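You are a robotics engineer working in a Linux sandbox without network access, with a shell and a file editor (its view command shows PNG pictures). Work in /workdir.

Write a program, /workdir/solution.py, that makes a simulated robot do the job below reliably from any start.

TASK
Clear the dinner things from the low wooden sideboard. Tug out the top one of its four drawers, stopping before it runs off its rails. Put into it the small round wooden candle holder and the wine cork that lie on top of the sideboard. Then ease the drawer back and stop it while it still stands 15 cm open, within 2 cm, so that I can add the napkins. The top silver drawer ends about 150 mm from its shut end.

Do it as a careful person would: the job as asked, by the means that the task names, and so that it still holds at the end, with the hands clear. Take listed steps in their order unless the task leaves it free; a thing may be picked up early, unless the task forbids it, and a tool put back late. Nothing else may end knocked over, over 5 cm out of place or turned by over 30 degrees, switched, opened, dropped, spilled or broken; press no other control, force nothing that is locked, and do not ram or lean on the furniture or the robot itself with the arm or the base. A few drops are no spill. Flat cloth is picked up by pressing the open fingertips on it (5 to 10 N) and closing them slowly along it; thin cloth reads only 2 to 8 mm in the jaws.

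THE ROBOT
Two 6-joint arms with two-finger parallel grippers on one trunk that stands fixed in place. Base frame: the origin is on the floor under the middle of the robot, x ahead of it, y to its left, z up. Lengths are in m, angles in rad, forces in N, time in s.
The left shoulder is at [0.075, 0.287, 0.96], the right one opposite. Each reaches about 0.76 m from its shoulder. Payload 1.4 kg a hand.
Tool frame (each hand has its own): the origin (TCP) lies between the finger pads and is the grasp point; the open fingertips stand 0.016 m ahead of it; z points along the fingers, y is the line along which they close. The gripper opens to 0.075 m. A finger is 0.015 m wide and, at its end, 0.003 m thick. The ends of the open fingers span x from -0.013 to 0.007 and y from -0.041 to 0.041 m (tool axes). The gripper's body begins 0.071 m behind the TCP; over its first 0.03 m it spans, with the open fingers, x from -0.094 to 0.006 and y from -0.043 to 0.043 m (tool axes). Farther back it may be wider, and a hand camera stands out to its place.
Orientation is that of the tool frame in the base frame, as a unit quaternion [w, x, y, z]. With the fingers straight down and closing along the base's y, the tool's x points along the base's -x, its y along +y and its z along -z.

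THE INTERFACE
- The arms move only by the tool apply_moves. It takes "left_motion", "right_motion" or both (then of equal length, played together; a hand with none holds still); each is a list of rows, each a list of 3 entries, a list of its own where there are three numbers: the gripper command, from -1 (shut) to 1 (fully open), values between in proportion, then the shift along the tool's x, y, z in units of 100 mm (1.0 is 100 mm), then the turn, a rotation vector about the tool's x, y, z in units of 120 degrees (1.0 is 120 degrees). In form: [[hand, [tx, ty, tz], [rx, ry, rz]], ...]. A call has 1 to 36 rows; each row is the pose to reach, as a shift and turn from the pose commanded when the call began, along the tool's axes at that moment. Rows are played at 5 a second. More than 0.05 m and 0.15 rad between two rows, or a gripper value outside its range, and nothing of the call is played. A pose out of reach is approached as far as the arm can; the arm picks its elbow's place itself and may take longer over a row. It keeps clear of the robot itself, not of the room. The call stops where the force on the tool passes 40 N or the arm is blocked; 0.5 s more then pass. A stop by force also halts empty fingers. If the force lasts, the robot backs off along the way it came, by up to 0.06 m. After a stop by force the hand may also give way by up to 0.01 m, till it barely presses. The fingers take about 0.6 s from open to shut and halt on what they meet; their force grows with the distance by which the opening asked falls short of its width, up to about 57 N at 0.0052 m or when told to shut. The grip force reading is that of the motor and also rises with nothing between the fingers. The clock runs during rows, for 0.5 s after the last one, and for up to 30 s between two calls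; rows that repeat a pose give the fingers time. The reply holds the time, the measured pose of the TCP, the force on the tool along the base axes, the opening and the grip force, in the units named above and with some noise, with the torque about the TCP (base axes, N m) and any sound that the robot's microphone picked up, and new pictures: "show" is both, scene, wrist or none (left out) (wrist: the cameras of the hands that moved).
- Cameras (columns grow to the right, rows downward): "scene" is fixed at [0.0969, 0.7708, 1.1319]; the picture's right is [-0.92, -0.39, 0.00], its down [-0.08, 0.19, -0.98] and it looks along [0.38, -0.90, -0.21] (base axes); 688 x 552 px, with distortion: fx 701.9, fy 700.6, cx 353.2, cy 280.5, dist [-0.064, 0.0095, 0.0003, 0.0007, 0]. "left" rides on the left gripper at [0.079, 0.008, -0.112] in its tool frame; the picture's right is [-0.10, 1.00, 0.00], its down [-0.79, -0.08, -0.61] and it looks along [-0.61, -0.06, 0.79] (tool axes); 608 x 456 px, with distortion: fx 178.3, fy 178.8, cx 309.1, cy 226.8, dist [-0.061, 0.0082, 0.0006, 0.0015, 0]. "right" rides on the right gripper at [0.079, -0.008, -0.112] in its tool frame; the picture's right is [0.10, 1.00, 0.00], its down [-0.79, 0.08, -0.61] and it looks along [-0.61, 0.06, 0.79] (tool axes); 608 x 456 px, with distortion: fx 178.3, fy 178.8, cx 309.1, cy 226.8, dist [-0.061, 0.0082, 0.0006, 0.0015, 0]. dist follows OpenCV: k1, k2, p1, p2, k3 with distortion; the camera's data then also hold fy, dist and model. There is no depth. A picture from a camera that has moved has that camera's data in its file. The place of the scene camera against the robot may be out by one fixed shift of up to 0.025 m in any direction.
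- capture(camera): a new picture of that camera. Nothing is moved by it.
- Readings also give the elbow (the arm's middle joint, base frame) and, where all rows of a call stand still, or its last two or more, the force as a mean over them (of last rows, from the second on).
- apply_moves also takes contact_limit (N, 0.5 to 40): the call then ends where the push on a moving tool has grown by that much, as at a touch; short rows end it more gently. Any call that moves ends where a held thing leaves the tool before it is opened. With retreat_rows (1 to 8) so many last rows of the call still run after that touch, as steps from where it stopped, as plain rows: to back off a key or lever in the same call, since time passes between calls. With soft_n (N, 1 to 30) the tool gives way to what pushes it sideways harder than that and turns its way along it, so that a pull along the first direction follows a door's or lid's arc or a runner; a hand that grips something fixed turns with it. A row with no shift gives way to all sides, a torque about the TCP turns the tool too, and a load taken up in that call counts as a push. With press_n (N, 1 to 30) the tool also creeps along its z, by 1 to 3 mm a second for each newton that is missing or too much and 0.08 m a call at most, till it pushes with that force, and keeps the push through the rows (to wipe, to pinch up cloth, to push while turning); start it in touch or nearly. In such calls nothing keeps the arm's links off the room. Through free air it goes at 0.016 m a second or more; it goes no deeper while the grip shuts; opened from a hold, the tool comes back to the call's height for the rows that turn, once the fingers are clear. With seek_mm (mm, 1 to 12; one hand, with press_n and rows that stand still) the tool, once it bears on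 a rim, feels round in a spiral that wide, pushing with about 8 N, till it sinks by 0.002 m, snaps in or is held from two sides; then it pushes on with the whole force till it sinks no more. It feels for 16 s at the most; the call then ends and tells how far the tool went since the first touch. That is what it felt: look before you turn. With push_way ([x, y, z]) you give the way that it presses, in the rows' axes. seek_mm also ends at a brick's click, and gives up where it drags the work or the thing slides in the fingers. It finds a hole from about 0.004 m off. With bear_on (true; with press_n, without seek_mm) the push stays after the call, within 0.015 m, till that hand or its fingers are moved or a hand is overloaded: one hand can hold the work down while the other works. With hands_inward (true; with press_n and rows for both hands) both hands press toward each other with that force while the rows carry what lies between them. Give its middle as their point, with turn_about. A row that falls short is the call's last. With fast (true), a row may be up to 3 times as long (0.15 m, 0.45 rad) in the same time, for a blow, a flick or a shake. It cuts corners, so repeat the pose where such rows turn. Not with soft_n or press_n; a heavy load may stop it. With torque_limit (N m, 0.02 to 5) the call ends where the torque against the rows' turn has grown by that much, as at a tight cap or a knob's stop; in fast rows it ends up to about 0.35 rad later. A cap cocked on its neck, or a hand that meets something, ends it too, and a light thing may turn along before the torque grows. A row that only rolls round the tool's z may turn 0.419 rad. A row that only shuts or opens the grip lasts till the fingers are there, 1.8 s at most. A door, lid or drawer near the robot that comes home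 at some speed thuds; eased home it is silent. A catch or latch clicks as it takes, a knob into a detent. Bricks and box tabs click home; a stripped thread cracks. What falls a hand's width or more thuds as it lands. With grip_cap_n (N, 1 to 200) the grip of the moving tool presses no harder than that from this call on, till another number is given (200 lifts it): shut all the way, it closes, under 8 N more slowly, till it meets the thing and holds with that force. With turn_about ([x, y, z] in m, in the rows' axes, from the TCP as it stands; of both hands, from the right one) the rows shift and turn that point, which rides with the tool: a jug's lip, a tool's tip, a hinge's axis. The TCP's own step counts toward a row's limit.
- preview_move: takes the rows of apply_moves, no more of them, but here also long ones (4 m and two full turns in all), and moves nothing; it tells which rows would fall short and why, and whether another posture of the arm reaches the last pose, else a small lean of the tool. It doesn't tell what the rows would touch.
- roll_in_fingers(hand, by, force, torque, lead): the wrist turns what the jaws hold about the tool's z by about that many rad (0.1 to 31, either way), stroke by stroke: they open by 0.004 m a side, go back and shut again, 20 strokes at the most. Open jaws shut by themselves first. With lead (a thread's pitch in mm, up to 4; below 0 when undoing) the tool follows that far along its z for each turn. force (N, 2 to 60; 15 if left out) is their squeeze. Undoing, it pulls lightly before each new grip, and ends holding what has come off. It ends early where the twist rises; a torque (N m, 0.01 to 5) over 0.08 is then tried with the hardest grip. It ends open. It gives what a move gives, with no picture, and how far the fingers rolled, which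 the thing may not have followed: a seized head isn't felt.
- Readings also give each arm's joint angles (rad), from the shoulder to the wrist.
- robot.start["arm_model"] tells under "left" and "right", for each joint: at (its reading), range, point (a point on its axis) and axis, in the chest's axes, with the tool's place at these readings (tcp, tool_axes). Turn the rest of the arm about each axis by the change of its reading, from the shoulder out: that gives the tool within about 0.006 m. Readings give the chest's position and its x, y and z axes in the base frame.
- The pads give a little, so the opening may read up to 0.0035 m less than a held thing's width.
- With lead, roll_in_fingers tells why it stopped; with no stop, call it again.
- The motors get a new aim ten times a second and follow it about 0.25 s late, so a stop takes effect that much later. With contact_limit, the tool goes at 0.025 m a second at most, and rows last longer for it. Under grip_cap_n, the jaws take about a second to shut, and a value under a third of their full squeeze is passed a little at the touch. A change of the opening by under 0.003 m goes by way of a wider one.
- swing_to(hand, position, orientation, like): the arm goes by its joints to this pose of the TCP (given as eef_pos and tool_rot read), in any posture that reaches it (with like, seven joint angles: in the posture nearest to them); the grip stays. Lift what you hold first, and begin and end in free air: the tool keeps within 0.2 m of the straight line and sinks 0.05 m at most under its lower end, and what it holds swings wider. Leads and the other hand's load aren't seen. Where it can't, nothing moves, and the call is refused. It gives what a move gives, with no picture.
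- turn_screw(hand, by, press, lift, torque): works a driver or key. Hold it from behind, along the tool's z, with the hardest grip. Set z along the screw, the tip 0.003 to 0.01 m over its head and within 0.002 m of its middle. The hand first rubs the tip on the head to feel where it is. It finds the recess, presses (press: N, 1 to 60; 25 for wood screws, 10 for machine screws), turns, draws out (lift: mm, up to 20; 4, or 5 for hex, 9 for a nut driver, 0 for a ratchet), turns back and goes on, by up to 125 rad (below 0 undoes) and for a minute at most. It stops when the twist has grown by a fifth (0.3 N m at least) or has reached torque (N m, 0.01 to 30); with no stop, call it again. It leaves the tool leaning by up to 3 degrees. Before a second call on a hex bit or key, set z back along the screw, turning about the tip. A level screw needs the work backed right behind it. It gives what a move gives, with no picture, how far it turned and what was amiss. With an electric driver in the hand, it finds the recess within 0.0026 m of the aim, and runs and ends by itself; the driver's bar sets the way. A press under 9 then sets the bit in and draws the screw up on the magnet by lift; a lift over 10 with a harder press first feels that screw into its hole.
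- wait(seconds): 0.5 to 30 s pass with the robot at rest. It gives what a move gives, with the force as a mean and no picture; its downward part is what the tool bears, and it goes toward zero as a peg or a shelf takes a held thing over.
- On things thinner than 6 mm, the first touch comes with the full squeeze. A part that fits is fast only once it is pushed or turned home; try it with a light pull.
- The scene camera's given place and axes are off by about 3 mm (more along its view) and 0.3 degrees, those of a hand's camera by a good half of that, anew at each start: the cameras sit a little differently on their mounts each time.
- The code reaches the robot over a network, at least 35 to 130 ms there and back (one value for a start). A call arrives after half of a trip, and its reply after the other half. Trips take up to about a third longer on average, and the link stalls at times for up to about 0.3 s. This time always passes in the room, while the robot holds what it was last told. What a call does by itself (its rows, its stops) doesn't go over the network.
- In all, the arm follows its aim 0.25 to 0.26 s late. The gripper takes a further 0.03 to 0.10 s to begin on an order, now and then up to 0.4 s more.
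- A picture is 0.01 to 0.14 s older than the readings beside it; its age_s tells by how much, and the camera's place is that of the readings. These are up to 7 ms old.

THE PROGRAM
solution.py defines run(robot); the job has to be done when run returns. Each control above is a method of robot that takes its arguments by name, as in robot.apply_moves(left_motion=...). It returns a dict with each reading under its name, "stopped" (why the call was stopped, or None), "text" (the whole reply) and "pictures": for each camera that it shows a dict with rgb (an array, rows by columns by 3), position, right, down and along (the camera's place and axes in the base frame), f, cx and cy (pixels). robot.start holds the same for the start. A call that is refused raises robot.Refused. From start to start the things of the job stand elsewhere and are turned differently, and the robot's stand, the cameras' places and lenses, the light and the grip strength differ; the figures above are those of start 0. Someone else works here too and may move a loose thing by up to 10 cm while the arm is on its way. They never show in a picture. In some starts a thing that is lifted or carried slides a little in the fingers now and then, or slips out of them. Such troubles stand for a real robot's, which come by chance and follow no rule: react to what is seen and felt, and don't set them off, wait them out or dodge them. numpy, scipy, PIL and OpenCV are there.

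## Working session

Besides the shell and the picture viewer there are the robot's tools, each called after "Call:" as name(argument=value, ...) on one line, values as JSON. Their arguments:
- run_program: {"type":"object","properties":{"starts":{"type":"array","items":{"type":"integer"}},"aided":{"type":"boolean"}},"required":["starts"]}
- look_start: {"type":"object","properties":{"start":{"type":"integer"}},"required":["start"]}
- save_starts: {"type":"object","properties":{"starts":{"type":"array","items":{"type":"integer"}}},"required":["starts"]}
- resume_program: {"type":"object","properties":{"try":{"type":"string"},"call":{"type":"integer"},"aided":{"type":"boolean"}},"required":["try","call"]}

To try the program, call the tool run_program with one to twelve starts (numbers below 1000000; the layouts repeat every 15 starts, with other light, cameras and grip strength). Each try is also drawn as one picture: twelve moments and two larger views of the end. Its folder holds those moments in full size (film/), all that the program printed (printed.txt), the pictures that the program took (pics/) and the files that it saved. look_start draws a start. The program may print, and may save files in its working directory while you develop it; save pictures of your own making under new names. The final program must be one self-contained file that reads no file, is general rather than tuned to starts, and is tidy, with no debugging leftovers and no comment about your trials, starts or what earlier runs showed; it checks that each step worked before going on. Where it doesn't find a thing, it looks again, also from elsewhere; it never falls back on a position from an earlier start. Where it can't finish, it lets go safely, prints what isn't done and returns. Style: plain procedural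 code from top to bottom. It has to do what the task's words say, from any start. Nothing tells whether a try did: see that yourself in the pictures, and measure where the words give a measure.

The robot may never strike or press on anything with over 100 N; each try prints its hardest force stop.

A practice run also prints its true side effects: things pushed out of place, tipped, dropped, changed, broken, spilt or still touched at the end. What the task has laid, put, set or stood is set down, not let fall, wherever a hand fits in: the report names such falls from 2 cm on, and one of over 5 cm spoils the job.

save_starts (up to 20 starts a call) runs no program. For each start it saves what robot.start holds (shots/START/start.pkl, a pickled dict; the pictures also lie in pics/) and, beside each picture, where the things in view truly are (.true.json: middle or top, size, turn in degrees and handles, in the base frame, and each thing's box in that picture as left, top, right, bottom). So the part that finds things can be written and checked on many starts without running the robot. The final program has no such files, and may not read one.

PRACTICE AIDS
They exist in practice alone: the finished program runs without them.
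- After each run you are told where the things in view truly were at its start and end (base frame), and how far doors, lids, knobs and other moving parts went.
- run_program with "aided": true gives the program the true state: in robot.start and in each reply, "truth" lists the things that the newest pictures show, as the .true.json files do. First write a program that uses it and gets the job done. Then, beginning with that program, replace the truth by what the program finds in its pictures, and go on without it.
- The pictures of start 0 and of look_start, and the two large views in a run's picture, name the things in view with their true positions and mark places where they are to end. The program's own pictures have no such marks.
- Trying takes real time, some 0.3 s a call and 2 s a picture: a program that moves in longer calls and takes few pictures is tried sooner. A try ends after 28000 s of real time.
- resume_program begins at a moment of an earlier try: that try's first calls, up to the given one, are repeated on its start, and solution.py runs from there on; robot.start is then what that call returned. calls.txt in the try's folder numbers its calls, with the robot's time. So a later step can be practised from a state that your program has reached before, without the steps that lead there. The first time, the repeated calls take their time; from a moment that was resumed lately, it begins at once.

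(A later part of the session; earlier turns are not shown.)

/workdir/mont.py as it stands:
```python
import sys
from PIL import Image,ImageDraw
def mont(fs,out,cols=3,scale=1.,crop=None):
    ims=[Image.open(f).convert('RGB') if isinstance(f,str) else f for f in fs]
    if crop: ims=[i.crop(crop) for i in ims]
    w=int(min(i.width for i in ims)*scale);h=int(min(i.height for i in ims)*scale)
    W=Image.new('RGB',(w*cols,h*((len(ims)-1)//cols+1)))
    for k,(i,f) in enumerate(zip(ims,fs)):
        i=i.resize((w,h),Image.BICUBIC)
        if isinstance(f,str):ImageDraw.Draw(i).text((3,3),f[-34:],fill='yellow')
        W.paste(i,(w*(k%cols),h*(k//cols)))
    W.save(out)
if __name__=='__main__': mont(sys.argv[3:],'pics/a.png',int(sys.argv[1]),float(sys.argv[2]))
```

```bash
cd /workdir && sed -n 520,961p main.py; cat x4.py x2.py x1.py
```

```text
    shut = job["open"] < 0.01
    for distance, slack in ((0.06, 0.02), (0.09, 0.03), (0.05, 0.04), (0.12, 0.04)):
        bar = job["bar"][hand] - job["open"] * X + job["bar_offset"]
        axes = bar_attitude(job, hand, bar)
        job["jaws"][hand] = bar_jaws(job, bar)
        before = bar - distance * axes[:, 2]
        above = before + (BAR_HEIGHT + TOP_Z + 0.09 - before[2]) * Z - 0.05 * axes[0, 2] * X
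        if not move(job, {hand: [(above, axes), (before - 0.03 * axes[:, 2], axes), (before, axes)]}):
            continue
        bar = find_bar(look(job, hand), bar, (slack, slack, slack if shut else 0), shut)
        if bar is None:
            continue
        if nudge(job, hand, bar - 0.025 * axes[:, 2], axes) and nudge(job, hand, bar, axes, 0.008):
            set_jaws(job, hand, 0)
            if holds_bar(job, hand):
                return
        let_go_of_bar(job, hand)
    raise GiveUp("the top drawer's handle could not be gripped")


def slide_drawer(job, goal):
    """Grip the bar, slide the drawer till it stands this far open, and let go."""
    hand = "left" if (job["room"].T @ sum(job["bar"].values()))[1] > -0.04 else "right"
    for _ in range(3):
        grip_bar(job, hand)
        start, start_open = pose(job, hand)[0], job["open"]
        end = start + (start_open - goal) * X
        places = np.linspace(start, end + max(-room_behind(job, end), 0) * X, 5)[1:]
        free = move(job, {hand: [(place, bar_attitude(job, hand, place)) for place in places]}, 0.011, rest=2)
        for _ in range(3):
            short = max(end[0] - pose(job, hand)[0][0], -room_behind(job, job["aim"][hand][0]))
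            if free and holds_bar(job, hand) and 0.003 < abs(short) < 0.035:
                free = shift(job, hand, short * X, 0.004, rest=2)
        place, held = pose(job, hand)[0], holds_bar(job, hand)
        let_go_of_bar(job, hand)
        if held:
            job["open"] = start_open + start[0] - place[0]
            job["bar_offset"] = place + job["open"] * X - job["bar"][hand]
            trace("open by reading", job["open"])
        else:
            measure_drawer(job)
        if abs(job["open"] - goal) < 0.025:
            return
    raise GiveUp("the drawer does not slide to %.0f mm" % (1000 * goal))


def measure_drawer(job):
    """See how far the drawer stands open, from where the shut bar was first seen."""
    go_to_rest(job, *SIDE)
    job["jaws"] = {hand: 0.004 for hand in SIDE}
    for tilt in (22, 8):
        move(job, {hand: [rest_pose(job, hand, tilt=tilt)] for hand in SIDE}, rest=3)
        found = []
        for hand, shut_bar in job["bar_from_rest"].items():
            bar = find_bar(look(job, hand), shut_bar - 0.15 * X, (0.17, 0.02, 0), False)
            if bar is not None:
                found.append(shut_bar[0] - bar[0])
        trace("open by sight", found)
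        if found and np.ptp(found) < 0.03:
            job["open"] = max(float(np.mean(found)), 0)
            return
    raise GiveUp("the drawer's handle is no longer to be seen")


def open_drawer(job):
    slide_drawer(job, min(WIDE_OPEN, room_behind(job, job["bar"]["left"]) - 0.018))


def ease_drawer_back(job):
    for _ in range(3):
        slide_drawer(job, FINAL_OPEN)
        measure_drawer(job)
        if abs(job["open"] - FINAL_OPEN) < 0.011:
            return
    raise GiveUp("the drawer stands %.0f mm open" % (1000 * job["open"]))


# ---------------------------------------------------------------- picking up

def survey_pose(job, hand, tilt, heading=-10, forward=0.0):
    """A pose over the sideboard's edge; whatever the tilt, the camera is at about the same height."""
    bar = job["bar"][hand]
    height = BAR_HEIGHT + TOP_Z + 0.04 + 0.002 * tilt
    place = np.array([bar[0] - 0.01 + forward, bar[1] / 2 + 0.15 * SIDE[hand], height])
    return place, attitude(heading * SIDE[hand], tilt)


def seen_from_bar(job, hand, view, thing, area, level=TOP_Z):
    """Sightings as above, but with the area, its level and the feet measured from the shut bar."""
    bar = job["bar"][hand]
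    found = sightings(view, thing, bar[:2] + area, bar[2] + level)
    return [dict(seen, foot=seen["foot"] - bar, ray=unit(seen["foot"] - view["eye"])) for seen in found]


def seen_by_both(job, views, thing, area, level):
    """The best sighting that both hands bear out, placed where their lines of sight cross."""
    pairs = []
    for hand in SIDE:
        for first in seen_from_bar(job, hand, views[hand], thing, area, level)[:3]:
            nearby = area_round(first["foot"], 0.02, area)
            second = seen_from_bar(job, other(hand), views[other(hand)], thing, nearby, level)[0]
            weights = [np.eye(3) - 0.9 * np.outer(seen["ray"], seen["ray"]) for seen in (first, second)]
            foot = np.linalg.solve(sum(weights), weights[0] @ first["foot"] + weights[1] @ second["foot"])
            pairs.append(dict(first, foot=foot, score=first["score"] ** 0.55 * second["score"] ** 0.45))
    return max(pairs, key=lambda seen: seen["score"])


def drawer_area(job):
    return np.array([[DRAWER_FRONT_X - job["open"], -DRAWER_HALF], [0.1, DRAWER_HALF]])


def survey(job):
    """Look with both hands for what is not yet in the drawer, from elsewhere too if need be.

    A thing that slipped from a hand may have landed in the drawer, so it is looked for there too.
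    """
    job["on_top"] = {}
    for tilt, heading, forward in ((50, -10, 0), (45, -20, -0.11), (52, 10, 0.06)):
        best = {name: job["on_top"].get(name, {"score": SEEN})["score"] for name in THINGS}
        names = [name for name in THINGS if name not in job["in_drawer"] and best[name] < SEEN_WELL]
        if not names:
            return
        job["jaws"] = {hand: 0.004 for hand in SIDE}
        move(job, {hand: [survey_pose(job, hand, tilt, heading, forward)] for hand in SIDE})
        views = {hand: look(job, hand) for hand in SIDE}
        for name in names:
            seen = seen_by_both(job, views, THINGS[name], TOP_AREA, TOP_Z)
            trace_seen(job, "survey top", name, seen, "right")
            if seen["score"] > best[name]:
                job["on_top"][name] = seen
            if name in job["lifted"]:
                fallen = seen_by_both(job, views, THINGS[name], drawer_area(job), DRAWER_FLOOR_Z)
                trace_seen(job, "survey drawer", name, fallen, "right")
                if fallen["score"] > max(seen["score"], SEEN_WELL):
                    job["in_drawer"][name] = fallen["foot"]
                    job["on_top"].pop(name, None)


def lack(value, enough, least):
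    """A cost that grows from 0 to 10 as the value sinks from enough to least, and then bars it."""
    return 10 * (np.maximum(enough - value, 0) / (enough - least)) ** 2 + BARRED * (value < least)


def plan_grasp(job, hand, name, near=None):
    """The cheapest grasp that the arm reaches with the fingers and the hand camera clear.

    Far things take a flat hand, whose camera then hangs low: over the top or before its edge.
    """
    thing, seen = THINGS[name], job["on_top"][name]
    foot = job["bar"][hand] + seen["foot"]
    outward = foot - shoulder(job, hand)
    top = 2 * thing["radius"] if seen["lying"] else thing["height"]
    tip_heights = [0.008] if seen["lying"] else np.arange(0.009, top - 0.008, 0.004)
    swing, tilt, roll, tip_height, past = grid(
        span(50 if seen["lying"] else 25, 5), np.arange(36, 82, 2), span(20 if top > 0.03 else 5, 5),
        tip_heights, [0.003, 0.006, 0.01, 0.014]).T
    heading = np.degrees(np.arctan2(outward[1], outward[0])) + swing
    axes = attitude(heading, tilt, roll)
    forward = unit(axes[:, :, 2] * (X + Y))
    tcp = foot + past[:, None] * forward + tip_height[:, None] * Z - FINGERTIP * axes[:, :, 2]

    corners = grid([-1, 0, 1], [-1, 1], [-1, 0, 1]) @ [[0.79, 0, 0.61], Y, [-0.61, 0, 0.79]]
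    camera = tcp[:, None] + (HAND_CAMERA[hand] + 0.011 * corners) @ axes.transpose(0, 2, 1)
    camera_room = np.maximum(job["bar"][hand][0] + TOP_EDGE_X - camera[..., 0], camera[..., 2] - foot[2]).min(1)
    finger_room = tip_height - 0.006 * np.abs(axes[:, 2, 0]) - 0.04 * np.abs(axes[:, 2, 1])
    spare = ARM_LENGTH - stretch(job, hand, tcp, axes)

    cost = (((tilt - 44) / 15) ** 2 + (swing / 20) ** 2 + (roll / 10) ** 2 + (3 * tip_height / top - 1) ** 2
            + lack(past, 0.014, 0.002) * 2 + lack(camera_room, 0.018, 0.003) + lack(finger_room, 0.003, 0.001)
            + lack(spare, 0.008, -0.004) + BARRED * (spare < 0))
    width = np.full(len(cost), 2 * thing["radius"])
    if seen["lying"]:
        askew = np.degrees(np.arccos(np.abs(forward @ seen["axis"])))
        cost += (np.minimum(askew, 1.5 * (90 - askew)) / 8) ** 2
        width[askew > 54] = thing["height"]
    for other_name, neighbour in job["on_top"].items():
        if other_name != name:
            offset = job["bar"][hand] + neighbour["foot"] - foot
            along, across = forward @ offset, np.abs(np.cross(forward, offset)[:, 2])
            from_fingers = np.hypot(np.maximum(np.abs(along + 0.015) - 0.03, 0), np.maximum(across - 0.045, 0))
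            from_lane = np.hypot(np.maximum(along, 0), np.maximum(across - 0.025, 0))
            room = np.minimum(from_fingers, from_lane) - THINGS[other_name]["radius"]
            cost += 3 * lack(np.maximum(room, -0.01), 0.015, -0.011)
    if near is not None:
        cost += ((axes - near) ** 2).sum((1, 2)) / 0.02
    best = np.argmin(cost)
    trace("plan", hand, name, "cost %.1f swing %d tilt %d roll %d tip %.3f past %.3f cam %.3f spare %.3f" % tuple(a[best] for a in (cost, swing, tilt, roll, tip_height, past, camera_room, spare)))
    return {"cost": cost[best], "hand": hand, "name": name, "tcp": tcp[best], "axes": axes[best],
            "forward": forward[best], "foot": foot, "tilt": tilt[best], "width": width[best]}


def still_there(job, plan, names):
    """Note where the reaching hand now sees these things; False if the one it is after has gone."""
    hand, view, before = plan["hand"], look(job, plan["hand"]), dict(job["on_top"])

    def unmoved(seen, name):
        return seen["lying"] == before[name]["lying"] and np.linalg.norm(seen["foot"] - before[name]["foot"]) < 0.03

    for name in names:
        found = seen_from_bar(job, hand, view, THINGS[name], area_round(before[name]["foot"], 0.13, TOP_AREA))
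        seen = max(found, key=lambda each: each["score"] * (1.25 if unmoved(each, name) else 1))
        trace_seen(job, "close " + hand, name, seen, hand)
        if seen["score"] > (SEEN if name == plan["name"] else SEEN_WELL):
            job["on_top"][name] = seen
        elif name == plan["name"]:
            job["on_top"] = {}
            return False
    return unmoved(job["on_top"][plan["name"]], plan["name"])


def best_plan(job, planner):
    """Of this planner's plans for each hand and each thing on the top, the best, or None.

    What has come to nothing grows dearer. A tall thing topples easily in the drawer, so it rather goes last.
    """
    plans = [planner(job, hand, name) for name in job["on_top"] for hand in SIDE]
    for plan in plans:
        plan["cost"] += 4 * job["in_vain"].count((planner, plan["hand"], plan["name"])) ** 3
    return min((plan for plan in plans if plan["cost"] < BARRED), default=None,
               key=lambda plan: plan["cost"] + 200 * THINGS[plan["name"]]["height"])


def viewpoint(grasp, back, up):
    """The pose this far behind and over the grasp, or higher if the camera would be under the top."""
    camera = grasp["tcp"] + grasp["axes"] @ HAND_CAMERA[grasp["hand"]]
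    up = max(up, grasp["foot"][2] + 0.008 + 0.4 * up - camera[2])
    return grasp["tcp"] - back * grasp["forward"] + up * Z, grasp["axes"]


def close_in(job, grasp):
    """Go toward the thing look by look; the grasp as last planned, or None if it no longer fits."""
    hand, name = grasp["hand"], grasp["name"]
    way_in = [viewpoint(grasp, 0.1, 0.1), viewpoint(grasp, 0.045, 0.042)]
    if not (move(job, {hand: way_in}, 0.03) and still_there(job, grasp, list(job["on_top"]))):
        return None
    grasp = plan_grasp(job, hand, name, grasp["axes"])
    if grasp["cost"] >= BARRED:
        return None
    if not (nudge(job, hand, *viewpoint(grasp, 0.012, 0.008)) and still_there(job, grasp, [name])):
        return None
    grasp = plan_grasp(job, hand, name, grasp["axes"])
    return grasp if grasp["cost"] < BARRED else None


def pick_up(job, plan):
    """Grip the thing; the grasp as made, or None."""
    hand = plan["hand"]
    go_to_rest(job, other(hand))
    job["jaws"][hand] = FULL_OPENING
    grasp = close_in(job, plan)
    if grasp:
        for _ in range(3):
            off = grasp["tcp"] - pose(job, hand)[0]
            if np.linalg.norm(off) < 0.004 or not nudge(job, hand, grasp["tcp"], grasp["axes"], 0.008):
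                break
        set_jaws(job, hand, 0)
        if abs(opening(job, hand) - grasp["width"]) < 0.007:
            place, axes = pose(job, hand)
            return dict(grasp, tcp=place, axes=job["skew"][hand] @ axes)
        set_jaws(job, hand, FULL_OPENING)
    shift(job, hand, 0.1 * Z - 0.04 * plan["forward"], 0.025)
    return None


def plan_touch(job, hand, name):
    """The pose with the shut fingertips on top of the thing, rolled so the camera is off to a side."""
    thing, seen = THINGS[name], job["on_top"][name]
    foot = job["bar"][hand] + seen["foot"]
    outward = foot - shoulder(job, hand)
    swing, tilt, roll, past = grid(span(20, 5), np.arange(56, 71, 2), [-90, 90], [-0.6, -0.3, 0, 0.3]).T
    axes = attitude(np.degrees(np.arctan2(outward[1], outward[0])) + swing, tilt, roll)
    forward = unit(outward * (X + Y))
    top = 2 * thing["radius"] if seen["lying"] else thing["height"]
    tcp = foot + top * Z + past[:, None] * thing["radius"] * forward - FINGERTIP * axes[:, :, 2]
    spare = ARM_LENGTH - stretch(job, hand, tcp, axes)
    cost = ((tilt - 56) / 8) ** 2 + lack(past, 0.3, -0.7) + lack(spare, 0.008, -0.004)
    best = np.argmin(cost)
    trace("touch", hand, name, "cost %.1f swing %d tilt %d roll %d past %.1f spare %.3f" % tuple(a[best] for a in (cost, swing, tilt, roll, past, spare)))
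    return {"cost": cost[best], "hand": hand, "name": name, "tcp": tcp[best], "axes": axes[best],
            "forward": forward, "foot": foot}


def draw_nearer(job, touch):
    """Press lightly on a thing that stands too far off for a grasp and slide it toward the arm."""
    hand, name = touch["hand"], touch["name"]
    go_to_rest(job, other(hand))
    job["jaws"][hand] = 0.002
    way_in = [viewpoint(touch, 0.1, 0.1), viewpoint(touch, 0.01, 0.035)]
    if move(job, {hand: way_in}, 0.03) and still_there(job, touch, [name]) and not best_plan(job, plan_grasp):
        touch = plan_touch(job, hand, name)
        from_edge = job["on_top"][name]["foot"][0] - TOP_EDGE_X
        if nudge(job, hand, *viewpoint(touch, 0, 0.012)) and feel_down(job, hand):
            shift(job, hand, -np.clip(from_edge - 0.04, 0, 0.07) * touch["forward"], 0.006)
            job["in_vain"] = []
        shift(job, hand, 0.05 * Z, 0.015)
        still_there(job, touch, [name])
    shift(job, hand, 0.06 * Z - 0.04 * touch["forward"], 0.025)


# ---------------------------------------------------------------- putting in

def holds_thing(job, hand):
    return opening(job, hand) > 0.012


def spot_costs(job, hand, spots, forward):
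    """A cost for each spot where the hand would crowd the drawer's wall or what was put in before."""
    spots = spots - job["bar"][hand]
    cost = 10.0 * (np.abs(spots[:, 1] - 0.16 * forward[1]) > DRAWER_HALF - 0.015)
    for foot in job["in_drawer"].values():
        offset = (foot - spots) * (X + Y)
        along = np.clip(offset @ forward, -0.16, 0)
        cost += 10 * np.maximum(1 - np.linalg.norm(offset - along[:, None] * forward, axis=1) / 0.055, 0)
    return cost


def set_down(job, hand):
    """Lower what the hand holds till it stands, and let go; False if the hand was empty."""
    pressed = feel_down(job, hand) if holds_thing(job, hand) else 0
    if not holds_thing(job, hand):
        return False
    shift(job, hand, 0.75 * pressed * Z, 0.004, rest=0)
    set_jaws(job, hand, opening(job, hand) + 0.018)
    return True


def put_in(job, grasp):
    """Carry the gripped thing low over the top, down into the drawer, and set it on a bare spot.

    Gives that spot, from the shut bar, or None if the thing did not get there in the hand.
    """
    hand, bar = grasp["hand"], job["bar"][grasp["hand"]]
    axes = attitude(-68 * SIDE[hand], min(grasp["tilt"], 0.5 * grasp["tilt"] + 23, 52))
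    forward = unit(axes[:, 2] * (X + Y))
    to_tcp = axes @ grasp["axes"].T @ (grasp["tcp"] - grasp["foot"])
    middle = bar + [(DRAWER_FRONT_X - job["open"] + TOP_EDGE_X) / 2, 0, DRAWER_FLOOR_Z]
    spots = middle + span(0.16, 0.005)[:, None] * Y
    wish = middle - 0.025 * SIDE[hand] * Y
    spot = spots[np.argmin(spot_costs(job, hand, spots, forward) + np.linalg.norm(spots - wish, axis=1))]

    lifted = grasp["tcp"] + 0.022 * Z - 0.008 * grasp["forward"]
    to_edge = max(lifted[0] - bar[0] - TOP_EDGE_X, 0) / max(grasp["forward"][0], 0.5)
    over = spot + to_tcp + (TOP_Z - DRAWER_FLOOR_Z) * Z
    way = [(lifted, grasp["axes"]), (lifted - to_edge * grasp["forward"] + 0.005 * Z, grasp["axes"]),
           (over, axes), (spot + to_tcp + 0.04 * Z, axes)]
    if move(job, {hand: way}, 0.03) and holds_thing(job, hand):
        spots = spot + grid(span(0.008, 0.004), span(0.06, 0.002), [0])
        clutter = clutter_at(look(job, hand), spots, 0.025)
        spot = spots[np.argmin(clutter + spot_costs(job, hand, spots, forward) + np.linalg.norm(spots - spot, axis=1))]
        trace("spot", spot, "clutter", clutter.min(), clutter.max())
        if nudge(job, hand, spot + to_tcp + 0.025 * Z, axes):
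            nudge(job, hand, spot + to_tcp + 0.012 * Z, axes)
    if not set_down(job, hand):
        return None
    foot = pose(job, hand)[0] - to_tcp
    trace("release", foot, "floor", middle[2])
    shift(job, hand, 0.05 * Z, 0.015)
    return foot - bar if foot[2] < middle[2] + 0.04 else None


def check_in_drawer(job, hand, name, foot):
    """Look for the thing where it was set down, in full light or in shade, and note it if it is there."""
    thing, view, area = THINGS[name], look(job, hand), area_round(foot, 0.035, drawer_area(job))
    seen = max((seen_from_bar(job, hand, view, guise, area, DRAWER_FLOOR_Z)[0]
                for guise in (thing, dict(thing, lit=thing["backlit"]))), key=lambda each: each["score"])
    trace_seen(job, "drawer " + hand, name, seen, hand)
    if seen["score"] > SEEN_AS_EXPECTED:
        job["in_drawer"][name] = seen["foot"]


def clear_the_top(job):
    """Put the things into the drawer one by one, finding again what was moved, missed or dropped."""
    for _ in range(14):
        if not best_plan(job, plan_grasp) and not best_plan(job, plan_touch):
            survey(job)
        plan = best_plan(job, plan_grasp)
        if not plan:
            plan = best_plan(job, plan_touch)
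            if not plan:
                return
            draw_nearer(job, plan)
            continue
        hand, name = plan["hand"], plan["name"]
        grasp = pick_up(job, plan)
        if not grasp:
            job["in_vain"].append((plan_grasp, hand, name))
            continue
        job["lifted"].add(name)
        job["on_top"], job["in_vain"] = {}, []
        foot = put_in(job, grasp)
        if foot is not None:
            check_in_drawer(job, hand, name, foot)
        shift(job, hand, max(BAR_HEIGHT + TOP_Z + 0.1 - pose(job, hand)[0][2], 0) * Z, 0.03)


# ---------------------------------------------------------------- the job

def stand_down(job):
    """Set down or let go of whatever the hands hold, and take them clear."""
    try:
        for hand in SIDE:
            if job["jaws"][hand] == 0 and holds_bar(job, hand):
                let_go_of_bar(job, hand)
            elif job["jaws"][hand] == 0:
                set_down(job, hand)
            go_to_rest(job, hand)
    except (GiveUp, job["robot"].Refused) as trouble:
        print("Not done: the hands are not clear (%s)." % trouble)


def run(robot):
    job = {
        "robot": robot,
        "reply": robot.start,
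        "room": room_axes(robot.start["pictures"]),
        "skew": {hand: np.eye(3) for hand in SIDE},   # from a tool's read axes to its true ones
        "looked_from": {},
        "open": 0.0,
        "bar_offset": np.zeros(3),                    # from where the bar was seen to where it was felt
        "on_top": {},
        "in_vain": [],
        "lifted": set(),
        "in_drawer": {},
    }
    job["aim"] = {hand: pose(job, hand) for hand in SIDE}
    job["jaws"] = {hand: opening(job, hand) for hand in SIDE}
    try:
        find_sideboard(job)
        open_drawer(job)
        clear_the_top(job)
        ease_drawer_back(job)
        print("The top drawer stands %.0f mm open." % (1000 * job["open"]))
    except (GiveUp, robot.Refused) as trouble:
        stand_down(job)
        print("Not done: the top drawer is not left 150 mm open (%s)." % trouble)
    for name in THINGS:
        if name in job["in_drawer"]:
            print("The %s is in the drawer." % name)
        elif name in job["on_top"]:
            print("Not done: the %s is still on the sideboard." % name)
        else:
            print("Not done: the %s was not seen in the drawer." % name)


def true_of(job, name):
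    return np.array([t for t in job["reply"]["truth"] if t["name"] == name][0]["centre"])
def open_drawer(job):
    name, hand = "candle holder", "right"
    survey(job)
    go_to_rest(job, "left")
    sign = -1
    for tilt, roll, past, jaws, extra in ((70, 90, -.3, .003, 0), (70, 90, .3, .003, 0), (62, 90, 0, .003, 0), (70, 90, 0, .0, 0.01), (70, 60, 0, .002, 0), (70, 45, 0, .002, 0), (60, 0, 0, .01, 0), (70, -45, 0, .002, 0), (70, -90, 0, .002, 0), (62, -90, 0, .002, 0)):
        foot = job["bar"][hand] + job["on_top"][name]["foot"]
        def plan():
            foot = job["bar"][hand] + job["on_top"][name]["foot"]
            outward = foot - shoulder(job, hand); forward = unit(outward * (X + Y))
            axes = attitude(np.degrees(np.arctan2(outward[1], outward[0])) - 15 * np.sin(np.radians(roll)), tilt, roll)
            return dict(hand=hand, name=name, foot=foot, forward=forward, axes=axes, tcp=foot + .0235 * Z + past * .02 * forward - FINGERTIP * axes[:, 2])
        t = plan(); job["jaws"][hand] = jaws
        move(job, {hand: [viewpoint(t, 0.04, 0.08), viewpoint(t, 0.01, 0.035)]}, 0.03)
        still_there(job, t, [name]); a = true_of(job, name)
        t = plan()
        nudge(job, hand, *viewpoint(t, 0, 0.012)); feel_down(job, hand)
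        if extra: shift(job, hand, -extra * Z)
        p = pose(job, hand)[0]; tip = p + FINGERTIP * t["axes"][:, 2] - t["foot"]
        sign = -1 if a[0] > .7 else 1
        shift(job, hand, sign * 0.03 * t["forward"], 0.006); q = pose(job, hand)[0]
        shift(job, hand, 0.05 * Z, 0.015)
        still_there(job, t, [name]); b = true_of(job, name)
        print(tilt, roll, past, extra, "tip", tip, "hand", q - p, "thing", a[:2], (b - a)[:2])
    raise GiveUp("test")


_put_in = put_in
def put_in(job, grasp):
    hand, name = grasp["hand"], grasp["name"]
    done = job.setdefault("tested", [])
    if name in done:
        return _put_in(job, grasp)
    done.append(name)
    rng = np.random.default_rng(int(job["reply"]["t"] * 100))
    if name == "wine cork":
        axes = Rotation.from_rotvec(0.5 * rng.choice([-1, 1]) * grasp["forward"] + rng.uniform(0, .4) * np.cross(Z, grasp["forward"])).as_matrix() @ grasp["axes"]
        move(job, {hand: [(grasp["tcp"] + 0.025 * Z - 0.01 * grasp["forward"], axes)]})
    else:
        bar = job["bar"][hand]
        axes = attitude(-68 * SIDE[hand], 50)
        move(job, {hand: [(grasp["tcp"] + 0.025 * Z, grasp["axes"]), (bar + [-0.08, 0.06 * SIDE[hand], 0.11], axes)]})
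    set_jaws(job, hand, 0.06)
    set_jaws(job, hand, 0.06)
    shift(job, hand, 0.03 * Z)
    set_jaws(job, hand, 0)
    return _put_in(job, dict(grasp, tcp=grasp["tcp"] + 0.02 * Z, foot=grasp["foot"] + 0.02 * Z))


def clear_the_top(job):
    name = "candle holder"
    draw_nearer(job, min((plan_touch(job, hand, name) for hand in SIDE), key=lambda p: p["cost"] + 200 * (p["hand"] == "right") * (plan_touch(job, "left", name)["cost"] < 100)))
    raise GiveUp("test")
def open_drawer(job):
    pass
```

```bash
cd /workdir && ls runs | tail -30; for d in runs/015*; do echo $d; cat $d/printed.txt | head -30; done; grep -n "touch\|!!" runs/014*68/log.txt | head -40
```

```text
010_start39
010_start42
011_start45
011_start46
011_start47
011_start48
011_start49
011_start50
011_start51
011_start52
011_start53
011_start54
011_start58
011_start59
012_start61
012_start62
012_start63
012_start66
012_start67
012_start72
013_start62
013_start66
014_start62
014_start66
014_start68
014_start71
014_start72
014_start75
015_start38
015_start68
runs/015_start38
70 90 -0.3 0 tip [-0.003 -0.001  0.026] hand [-0.024 -0.006 -0.   ] thing [ 0.745 -0.118] [-0.022 -0.005]
70 90 0.3 0 tip [0.007 0.001 0.028] hand [-0.025 -0.006 -0.   ] thing [ 0.723 -0.123] [-0.025 -0.007]
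62 90 0 0 tip [0.005 0.001 0.027] hand [0.029 0.008 0.   ] thing [ 0.698 -0.13 ] [0.028 0.007]
70 90 0 0.01 tip [0.004 0.002 0.027] hand [-0.024 -0.006  0.   ] thing [ 0.726 -0.123] [-0.009 -0.003]
70 60 0 0 tip [ 0.004 -0.001  0.029] hand [-0.024 -0.006  0.   ] thing [ 0.717 -0.126] [-0.022 -0.005]
70 45 0 0 tip [ 0.004 -0.     0.03 ] hand [0.029 0.009 0.001] thing [ 0.695 -0.131] [0.022 0.006]
60 0 0 0 tip [0.004 0.002 0.03 ] hand [-0.028 -0.008 -0.011] thing [ 0.717 -0.125] [0. 0.]
70 -45 0 0 tip [0.005 0.003 0.03 ] hand [-0.023 -0.007  0.   ] thing [ 0.717 -0.125] [-0.022 -0.006]
70 -90 0 0 tip [0.005 0.001 0.031] hand [0.028 0.007 0.   ] thing [ 0.695 -0.131] [0.01  0.003]
Traceback (most recent call last):
  File "solution.py", line 985, in run
    _run(robot)
    ~~~~^^^^^^^
  File "solution.py", line 948, in run
    open_drawer(job)
    ~~~~~~~~~~~^^^^^
  File "solution.py", line 999, in open_drawer
    foot = job["bar"][hand] + job["on_top"][name]["foot"]
                              ~~~~~~~~~~~~~^^^^^^
KeyError: 'candle holder'
runs/015_start68
70 90 -0.3 0 tip [-0.002 -0.     0.012] hand [-0.029 -0.008 -0.016] thing [ 0.745 -0.118] [0.003 0.001]
70 90 0.3 0 tip [0.011 0.001 0.022] hand [-0.024 -0.007 -0.   ] thing [ 0.748 -0.117] [-0.021 -0.006]
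62 90 0 0 tip [0.005 0.    0.021] hand [-0.031 -0.008 -0.023] thing [ 0.727 -0.123] [0. 0.]
70 90 0 0.01 tip [0.006 0.    0.022] hand [-0.031 -0.01  -0.019] thing [ 0.727 -0.123] [ 0.    -0.001]
70 60 0 0 tip [0.004 0.    0.03 ] hand [-0.024 -0.007 -0.   ] thing [ 0.727 -0.124] [-0.021 -0.005]
70 45 0 0 tip [0.006 0.002 0.03 ] hand [-0.024 -0.007 -0.   ] thing [ 0.706 -0.129] [-0.021 -0.005]
60 0 0 0 tip [0.005 0.003 0.029] hand [ 0.027  0.007 -0.004] thing [ 0.685 -0.134] [0.001 0.   ]
70 -45 0 0 tip [0.004 0.001 0.03 ] hand [ 0.028  0.008 -0.001] thing [ 0.686 -0.134] [0.007 0.002]
70 -90 0 0 tip [0.006 0.001 0.02 ] hand [0.028 0.008 0.   ] thing [ 0.693 -0.132] [0.02  0.005]
62 -90 0 0 tip [0.005 0.001 0.018] hand [-0.024 -0.007 -0.   ] thing [ 0.713 -0.127] [-0.021 -0.006]
Not done: the top drawer is not left 150 mm open (test).
Not done: the candle holder is still on the sideboard.
Not done: the wine cork is still on the sideboard.
117:touch left candle holder cost 633.9 swing 10 tilt 70 roll -90 past -0.6 spare -0.079
118:touch right candle holder cost 10.8 swing -15 tilt 70 roll 90 past -0.3 spare 0.000
125:touch right candle holder cost 7.3 swing -15 tilt 70 roll 90 past -0.3 spare 0.005
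138:touch left candle holder cost 541.0 swing 10 tilt 70 roll -90 past -0.6 spare -0.071
139:touch right candle holder cost 7.2 swing -15 tilt 70 roll 90 past -0.3 spare 0.005
142:touch left candle holder cost 541.0 swing 10 tilt 70 roll -90 past -0.6 spare -0.071
143:touch right candle holder cost 7.2 swing -15 tilt 70 roll 90 past -0.3 spare 0.005
149:touch right candle holder cost 12.2 swing -15 tilt 70 roll 90 past -0.6 spare 0.004
161:touch left candle holder cost 559.1 swing 10 tilt 70 roll -90 past -0.6 spare -0.072
162:touch right candle holder cost 7.5 swing -15 tilt 70 roll 90 past -0.3 spare 0.005
165:touch left candle holder cost 559.1 swing 10 tilt 70 roll -90 past -0.6 spare -0.072
166:touch right candle holder cost 7.5 swing -15 tilt 70 roll 90 past -0.3 spare 0.005
172:touch right candle holder cost 7.7 swing -15 tilt 70 roll 90 past -0.3 spare 0.004
185:touch left candle holder cost 549.6 swing 10 tilt 70 roll -90 past -0.6 spare -0.071
186:touch right candle holder cost 8.0 swing -15 tilt 70 roll 90 past -0.3 spare 0.004
189:touch left candle holder cost 549.6 swing 10 tilt 70 roll -90 past -0.6 spare -0.071
190:touch right candle holder cost 8.0 swing -15 tilt 70 roll 90 past -0.3 spare 0.004
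196:touch right candle holder cost 11.9 swing -15 tilt 70 roll 90 past -0.6 spare 0.005
208:touch left candle holder cost 546.2 swing 10 tilt 70 roll -90 past -0.6 spare -0.071
209:touch right candle holder cost 7.3 swing -15 tilt 70 roll 90 past -0.3 spare 0.005
212:touch left candle holder cost 546.2 swing 10 tilt 70 roll -90 past -0.6 spare -0.071
213:touch right candle holder cost 7.3 swing -15 tilt 70 roll 90 past -0.3 spare 0.005
219:touch right candle holder cost 6.4 swing -15 tilt 68 roll 90 past -0.3 spare 0.005
233:touch left candle holder cost 528.0 swing 10 tilt 70 roll -90 past -0.6 spare -0.069
234:touch right candle holder cost 6.9 swing -15 tilt 70 roll 90 past -0.3 spare 0.006
237:touch left candle holder cost 528.0 swing 10 tilt 70 roll -90 past -0.6 spare -0.069
238:touch right candle holder cost 6.9 swing -15 tilt 70 roll 90 past -0.3 spare 0.006
244:touch right candle holder cost 11.3 swing -15 tilt 70 roll 90 past -0.3 spare -0.000
247:   238.6 r [ 0.809 -0.098  0.878] lag [0 0 0] F [ 5.5  1.6 -3.1] w 0.003 !! stopped in row 1 (right hand): the force on the tool passed its limit at 40 N (the readings are from after the stop); the commanded pose is now the measured one stops so far: 1, the hardest at 40 N stopped in row 1 (right hand): the force on the tool passed its limit at 40 N (the readings are from after the stop); the commanded pose is now the measured one
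248:   240.1 r [ 0.809 -0.098  0.929] lag [-1  0  1] F [-3.2 -0.7 -1.2] w 0.003 !!  stops so far: 1, the hardest at 40 N
251:   243.1 r [ 0.771 -0.107  0.982] lag [ 0  0 -6] F [15.   3.4 -0.8] w 0.003 !!  stops so far: 1, the hardest at 40 N
254:touch left candle holder cost 606.3 swing 10 tilt 70 roll -90 past -0.6 spare -0.076
255:touch right candle holder cost 11.7 swing -15 tilt 70 roll 90 past -0.6 spare 0.005
258:touch left candle holder cost 606.3 swing 10 tilt 70 roll -90 past -0.6 spare -0.076
259:touch right candle holder cost 11.7 swing -15 tilt 70 roll 90 past -0.6 spare 0.005
260:   245.3 r [ 0.792 -0.101  0.93 ] lag [ 0  0 22] F [-12.7  -3.7   1.1] w 0.003 !!  stops so far: 1, the hardest at 40 N
265:touch right candle holder cost 4.4 swing -15 tilt 70 roll 90 past 0.0 spare 0.005
266:   248.5 r [ 0.802 -0.094  0.902] lag [ 3 -2 28] F [-8.5 -3.3  0.8] w 0.003 !!  stops so far: 1, the hardest at 40 N
267:   249.6 r [ 0.803 -0.094  0.899] lag [ 3 -2 30] F [-10.2  -2.8   2.9] w 0.003 !!  stops so far: 1, the hardest at 40 N
268:   250.8 r [ 0.803 -0.094  0.892] lag [ 3 -2 28] F [-9.7 -2.8  2. ] w 0.003 !!  stops so far: 1, the hardest at 40 N
```

```bash
cd /workdir && cat mv.py; python mv.py 'runs/0*' | tail -40
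```

```text
from ds import *
import sys
last={}
for d,i,e,v,T in looks(sys.argv[1:]):
    for n in THINGS:
        if n in T:
            c=np.array(T[n]['centre']);p=last.get((d,n));last[d,n]=c
            if p is not None and c[2]>.8 and np.linalg.norm(c-p)>.006:print(d,i,e['tag'],n,p,c,np.linalg.norm(c-p).round(3),'r',min(np.linalg.norm(c-[.075,.287*s,.96]) for s in(1,-1)).round(3),T[n].get('tilt'))Traceback (most recent call last):
  File "/workdir/mv.py", line 4, in <module>
    for d,i,e,v,T in looks(sys.argv[1:]):
                     ~~~~~^^^^^^^^^^^^^^
  File "/workdir/ds.py", line 6, in looks
    for i,e in enumerate(pickle.load(open(d+'/log.pkl','rb'))):
                                     ~~~~^^^^^^^^^^^^^^^^^^^
FileNotFoundError: [Errno 2] No such file or directory: 'runs/002_start1/log.pkl'
```

```bash
cd /workdir && grep "^seen\|^bar" runs/015_start68/log.txt | cut -c1-140; echo; grep "^seen\|^bar" runs/015_start38/log.txt | cut -c1-140; echo; grep "^seen\|^bar" runs/014_start68/log.txt | cut -c1-140 | head -30
```

```text
bar [0.609 0.053 0.75 ] guess [0.58 0.   0.75] 0.49
bar [0.618 0.06  0.75 ] guess [0.58 0.   0.75] 0.68
bar [0.605 0.056 0.755] guess [0.609 0.053 0.75 ] 0.75
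bar [0.602 0.062 0.77 ] guess [0.618 0.06  0.75 ] 0.78
seen survey top candle holder 1.596 [ 0.739 -0.108  0.842]  true [ 0.745 -0.118  0.838] 0
seen survey top wine cork 1.918 [0.727 0.222 0.841]  true [0.734 0.215 0.845] 0
seen close right candle holder 1.17 [ 0.722 -0.1    0.849]  true [ 0.745 -0.118  0.838] 0
seen close right candle holder 1.148 [ 0.744 -0.105  0.84 ]  true [ 0.748 -0.117  0.838] 0
seen close right candle holder 1.456 [ 0.731 -0.101  0.848]  true [ 0.748 -0.117  0.838] 0
seen close right candle holder 1.251 [ 0.715 -0.11   0.845]  true [ 0.727 -0.123  0.838] 0
seen close right candle holder 1.387 [ 0.713 -0.106  0.847]  true [ 0.727 -0.123  0.838] 0
seen close right candle holder 1.215 [ 0.725 -0.11   0.839]  true [ 0.727 -0.123  0.838] 0
seen close right candle holder 1.187 [ 0.715 -0.109  0.843]  true [ 0.727 -0.123  0.838] 0
seen close right candle holder 1.302 [ 0.718 -0.112  0.841]  true [ 0.727 -0.124  0.838] 0
seen close right candle holder 1.446 [ 0.716 -0.11   0.841]  true [ 0.727 -0.124  0.838] 0
seen close right candle holder 1.637 [ 0.698 -0.117  0.842]  true [ 0.706 -0.129  0.838] 0
seen close right candle holder 1.85 [ 0.697 -0.117  0.841]  true [ 0.706 -0.129  0.838] 0
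seen close right candle holder 2.201 [ 0.676 -0.121  0.842]  true [ 0.685 -0.134  0.838] 0
seen close right candle holder 1.686 [ 0.682 -0.123  0.84 ]  true [ 0.685 -0.134  0.838] 0
seen close right candle holder 1.997 [ 0.681 -0.125  0.842]  true [ 0.686 -0.134  0.838] 0
seen close right candle holder 2.564 [ 0.684 -0.124  0.842]  true [ 0.686 -0.134  0.838] 0
seen close right candle holder 2.395 [ 0.688 -0.124  0.845]  true [ 0.693 -0.132  0.838] 0
seen close right candle holder 1.422 [ 0.684 -0.127  0.85 ]  true [ 0.693 -0.132  0.838] 0
seen close right candle holder 1.234 [ 0.709 -0.114  0.845]  true [ 0.713 -0.127  0.838] 0
seen close right candle holder 1.296 [ 0.705 -0.119  0.851]  true [ 0.713 -0.127  0.838] 0
seen close right candle holder 1.387 [ 0.685 -0.128  0.851]  true [ 0.692 -0.133  0.838] 0

bar [0.615 0.047 0.75 ] guess [0.58 0.   0.75] 0.64
bar [0.61  0.058 0.75 ] guess [0.58 0.   0.75] 0.75
bar [0.608 0.042 0.757] guess [0.615 0.047 0.75 ] 0.75
bar [0.603 0.052 0.765] guess [0.61  0.058 0.75 ] 0.82
seen survey top candle holder 1.532 [ 0.745 -0.118  0.837]  true [ 0.745 -0.118  0.838] 0
seen survey top wine cork 2.087 [0.729 0.217 0.839]  true [0.734 0.215 0.845] 0
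seen close right candle holder 1.581 [ 0.735 -0.115  0.843]  true [ 0.745 -0.118  0.838] 0
seen close right candle holder 1.234 [ 0.721 -0.123  0.84 ]  true [ 0.723 -0.123  0.838] 0
seen close right candle holder 1.281 [ 0.716 -0.122  0.842]  true [ 0.723 -0.123  0.838] 0
seen close right candle holder 1.192 [ 0.697 -0.133  0.838]  true [ 0.698 -0.13   0.838] 0
seen close right candle holder 1.441 [ 0.691 -0.13   0.841]  true [ 0.698 -0.13   0.838] 0
seen close right candle holder 1.544 [ 0.72  -0.123  0.842]  true [ 0.726 -0.123  0.838] 0
seen close right candle holder 1.452 [ 0.724 -0.124  0.838]  true [ 0.726 -0.123  0.838] 0
seen close right candle holder 1.371 [ 0.717 -0.127  0.841]  true [ 0.717 -0.126  0.838] 0
seen close right candle holder 1.618 [ 0.71  -0.124  0.841]  true [ 0.717 -0.126  0.838] 0
seen close right candle holder 1.629 [ 0.688 -0.128  0.841]  true [ 0.695 -0.131  0.838] 0
seen close right candle holder 1.812 [ 0.685 -0.127  0.841]  true [ 0.695 -0.131  0.838] 0
seen close right candle holder 1.796 [ 0.71  -0.122  0.843]  true [ 0.717 -0.125  0.838] 0
seen close right candle holder 1.658 [ 0.713 -0.123  0.84 ]  true [ 0.717 -0.125  0.838] 0
seen close right candle holder 2.335 [ 0.721 -0.121  0.836]  true [ 0.717 -0.125  0.838] 0
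seen close right candle holder 1.914 [ 0.712 -0.127  0.842]  true [ 0.717 -0.125  0.838] 0
seen close right candle holder 1.832 [ 0.692 -0.133  0.844]  true [ 0.695 -0.131  0.838] 0
seen close right candle holder 1.426 [ 0.687 -0.133  0.839]  true [ 0.695 -0.131  0.838] 0
seen close right candle holder 0.946 [ 0.701 -0.13   0.847]  true [ 0.705 -0.128  0.838] 0

bar [0.609 0.053 0.75 ] guess [0.58 0.   0.75] 0.49
bar [0.617 0.06  0.75 ] guess [0.58 0.   0.75] 0.68
bar [0.604 0.056 0.756] guess [0.609 0.053 0.75 ] 0.74
bar [0.602 0.061 0.768] guess [0.617 0.06  0.75 ] 0.79
bar [0.606 0.055 0.755] guess [0.604 0.056 0.756] 0.68
seen survey top candle holder 1.492 [ 0.743 -0.108  0.838]  true [ 0.745 -0.118  0.838] 0
seen survey top wine cork 1.9 [0.729 0.224 0.839]  true [0.734 0.215 0.845] 0
seen close right candle holder 2.953 [ 0.826 -0.102  0.841]  true [ 0.833 -0.11   0.838] 0
seen close right wine cork 1.547 [0.723 0.212 0.842]  true [0.734 0.215 0.845] 0
seen close left candle holder 3.218 [ 0.828 -0.092  0.826]  true [ 0.833 -0.11   0.838] 0
seen close left wine cork 1.827 [0.723 0.224 0.829]  true [0.734 0.215 0.845] 0
seen close left wine cork 2.809 [0.737 0.223 0.828]  true [0.734 0.215 0.845] 0
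seen survey top candle holder 2.611 [ 0.83  -0.1    0.839]  true [ 0.833 -0.11   0.838] 0
seen survey top wine cork 1.742 [0.725 0.22  0.838]  true [0.722 0.207 0.845] 0
seen survey drawer wine cork 0.154 [0.588 0.035 0.718] lying [0.456 0.89  0.   ] true [0.722 0.207 0.845] 0
seen close left candle holder 3.829 [ 0.829 -0.101  0.829]  true [ 0.833 -0.11   0.838] 0
seen close left wine cork 1.82 [0.725 0.214 0.828]  true [0.722 0.207 0.845] 0
seen close left wine cork 2.491 [0.725 0.214 0.829]  true [0.722 0.207 0.845] 0
seen drawer left wine cork 2.959 [0.529 0.048 0.694]  true [0.527 0.045 0.712] 0
seen survey top candle holder 2.633 [ 0.829 -0.101  0.84 ]  true [ 0.833 -0.11   0.838] 0
seen close right candle holder 1.523 [ 0.822 -0.094  0.844]  true [ 0.833 -0.11   0.838] 0
seen close right candle holder 1.495 [ 0.822 -0.096  0.843]  true [ 0.833 -0.11   0.838] 0
seen close right candle holder 1.425 [ 0.83  -0.097  0.838]  true [ 0.833 -0.11   0.838] 0
seen close right candle holder 1.781 [ 0.823 -0.097  0.843]  true [ 0.833 -0.11   0.838] 0
seen close right candle holder 1.28 [ 0.823 -0.095  0.843]  true [ 0.833 -0.11   0.838] 0
seen close right candle holder 1.702 [ 0.824 -0.095  0.842]  true [ 0.832 -0.11   0.838] 0
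seen close right candle holder 1.445 [ 0.83  -0.098  0.839]  true [ 0.832 -0.11   0.838] 0
seen close right candle holder 1.513 [ 0.823 -0.096  0.842]  true [ 0.831 -0.11   0.838] 0
seen close right candle holder 1.316 [ 0.82  -0.095  0.845]  true [ 0.831 -0.11   0.838] 0
seen close right candle holder 1.766 [ 0.821 -0.095  0.842]  true [ 0.83  -0.111  0.838] 0
```

```bash
cd /workdir && cat ds.py lk.py; python mv.py 'runs/00[789]*' 'runs/01[1]*' 'runs/014*' | grep -v "put_in\|check_in" | cut -c1-150| tail -30
```

```text
from dev import *
import dev,pickle,glob
def looks(pats):
    for pat in pats:
      for d in sorted(glob.glob(pat)):
        for i,e in enumerate(pickle.load(open(d+'/log.pkl','rb'))):
            p=e['reply']['pictures'][e['hand']]
            v=dict(p,axes=e['axes'],eye=e['eye'],skew=e['skew'],tones=tones_of(p),clear=np.pad(np.ones(np.subtract(p['rgb'].shape[:2],4),np.uint8),2))
            tcp,ax=pose(e,e['hand']);blank_fingers(v,tcp,e['skew']@ax,opening(e,e['hand']))
            yield d[5:],i,e,v,{t['name']:t for t in e['reply'].get('truth',[])}
BARS={0:(.61,-.05),1:(.46,.05),2:(.61,0),3:(.56,-.05),4:(.61,-.05),5:(.61,-.05),6:(.61,0),7:(.61,0),8:(.61,.05),9:(.61,0),10:(.56,.05),11:(.46,.05),12:(.61,-.05),13:(.61,0),14:(.61,0)}
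def truebar(d):return np.r_[BARS[int(d.split('start')[1])%15],.75]
def crop(v,c,th,axis=Z,n=110,txt=''):
    from PIL import Image,ImageDraw
    a=unit(c-v['eye']);s=unit(np.cross(Z,a));A=np.array([a,s,np.cross(a,s)])
    P=c+grid(np.linspace(.035,-.035,n),np.linspace(.035,-.035,n)).reshape(n,n,2)@A[[2,1]]
    u,w=project(v,P);g=cv2.remap(v['rgb'],u,w,cv2.INTER_CUBIC)
    e1=unit(np.cross(axis,A[0]));e2=np.cross(axis,e1)
    for t in np.linspace(0,6.28,25):
        for z in(-.5,.5):
            q=A@(c+th['radius']*(np.cos(t)*e1+np.sin(t)*e2)+z*th['height']*axis-v['eye']);q=q/q[0]*np.linalg.norm(c-v['eye'])
            cv2.circle(g,(int(n/2-q[1]/.07*n),int(n/2-q[2]/.07*n)),0,(0,0,255),-1)
    im=Image.fromarray(g);ImageDraw.Draw(im).text((2,1),txt,fill='lime');return im
import sys,pickle,numpy as np
from PIL import Image,ImageDraw
from mont import mont
# usage: lk.py cols scale run:idx,idx ...
ims=[]
for a in sys.argv[3:]:
    r,ix=a.split(':');L=pickle.load(open(f'runs/{r}/log.pkl','rb'))
    for i in ix.split(','):
        e=L[int(i)];im=Image.fromarray(e['reply']['pictures'][e['hand']]['rgb']).rotate(180)
        ImageDraw.Draw(im).text((3,3),f"{r} {i} {e['tag']} {e['hand']}",fill='yellow');ims.append(im)
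mont(ims,'pics/a.png',int(sys.argv[1]),float(sys.argv[2]))
008_start14 7 still_there candle holder [ 0.696 -0.204  0.838] [ 0.764 -0.144  0.838] 0.091 r 0.714 0
008_start6 7 still_there candle holder [0.721 0.013 0.838] [ 0.707 -0.045  0.838] 0.06 r 0.688 0
008_start9 7 still_there candle holder [ 0.704 -0.045  0.838] [ 0.756 -0.005  0.838] 0.066 r 0.747 0
009_start21 7 still_there candle holder [0.721 0.013 0.838] [ 0.69  -0.043  0.838] 0.064 r 0.673 0
009_start21 8 still_there candle holder [ 0.69  -0.043  0.838] [ 0.68  -0.062  0.838] 0.021 r 0.657 0
011_start58 7 still_there candle holder [ 0.673 -0.191  0.838] [ 0.733 -0.216  0.838] 0.065 r 0.673 0
011_start58 8 still_there candle holder [ 0.733 -0.216  0.838] [ 0.756 -0.226  0.838] 0.025 r 0.695 0
014_start62 15 survey wine cork [0.753 0.069 0.845] [0.795 0.056 0.837] 0.045 r 0.766 90
014_start62 26 still_there wine cork [0.798 0.054 0.837] [0.825 0.038 0.837] 0.031 r 0.8 90
014_start66 16 survey wine cork [0.71  0.14  0.845] [0.698 0.138 0.845] 0.012 r 0.651 0
014_start68 7 still_there candle holder [ 0.745 -0.118  0.838] [ 0.833 -0.11   0.838] 0.088 r 0.788 0
014_start68 10 survey wine cork [0.734 0.215 0.845] [0.722 0.207 0.845] 0.014 r 0.662 0
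014_start71 15 survey wine cork [0.67  0.067 0.845] [0.62  0.082 0.845] 0.052 r 0.594 0
014_start72 15 survey wine cork [0.754 0.013 0.845] [0.763 0.001 0.837] 0.017 r 0.755 90
```

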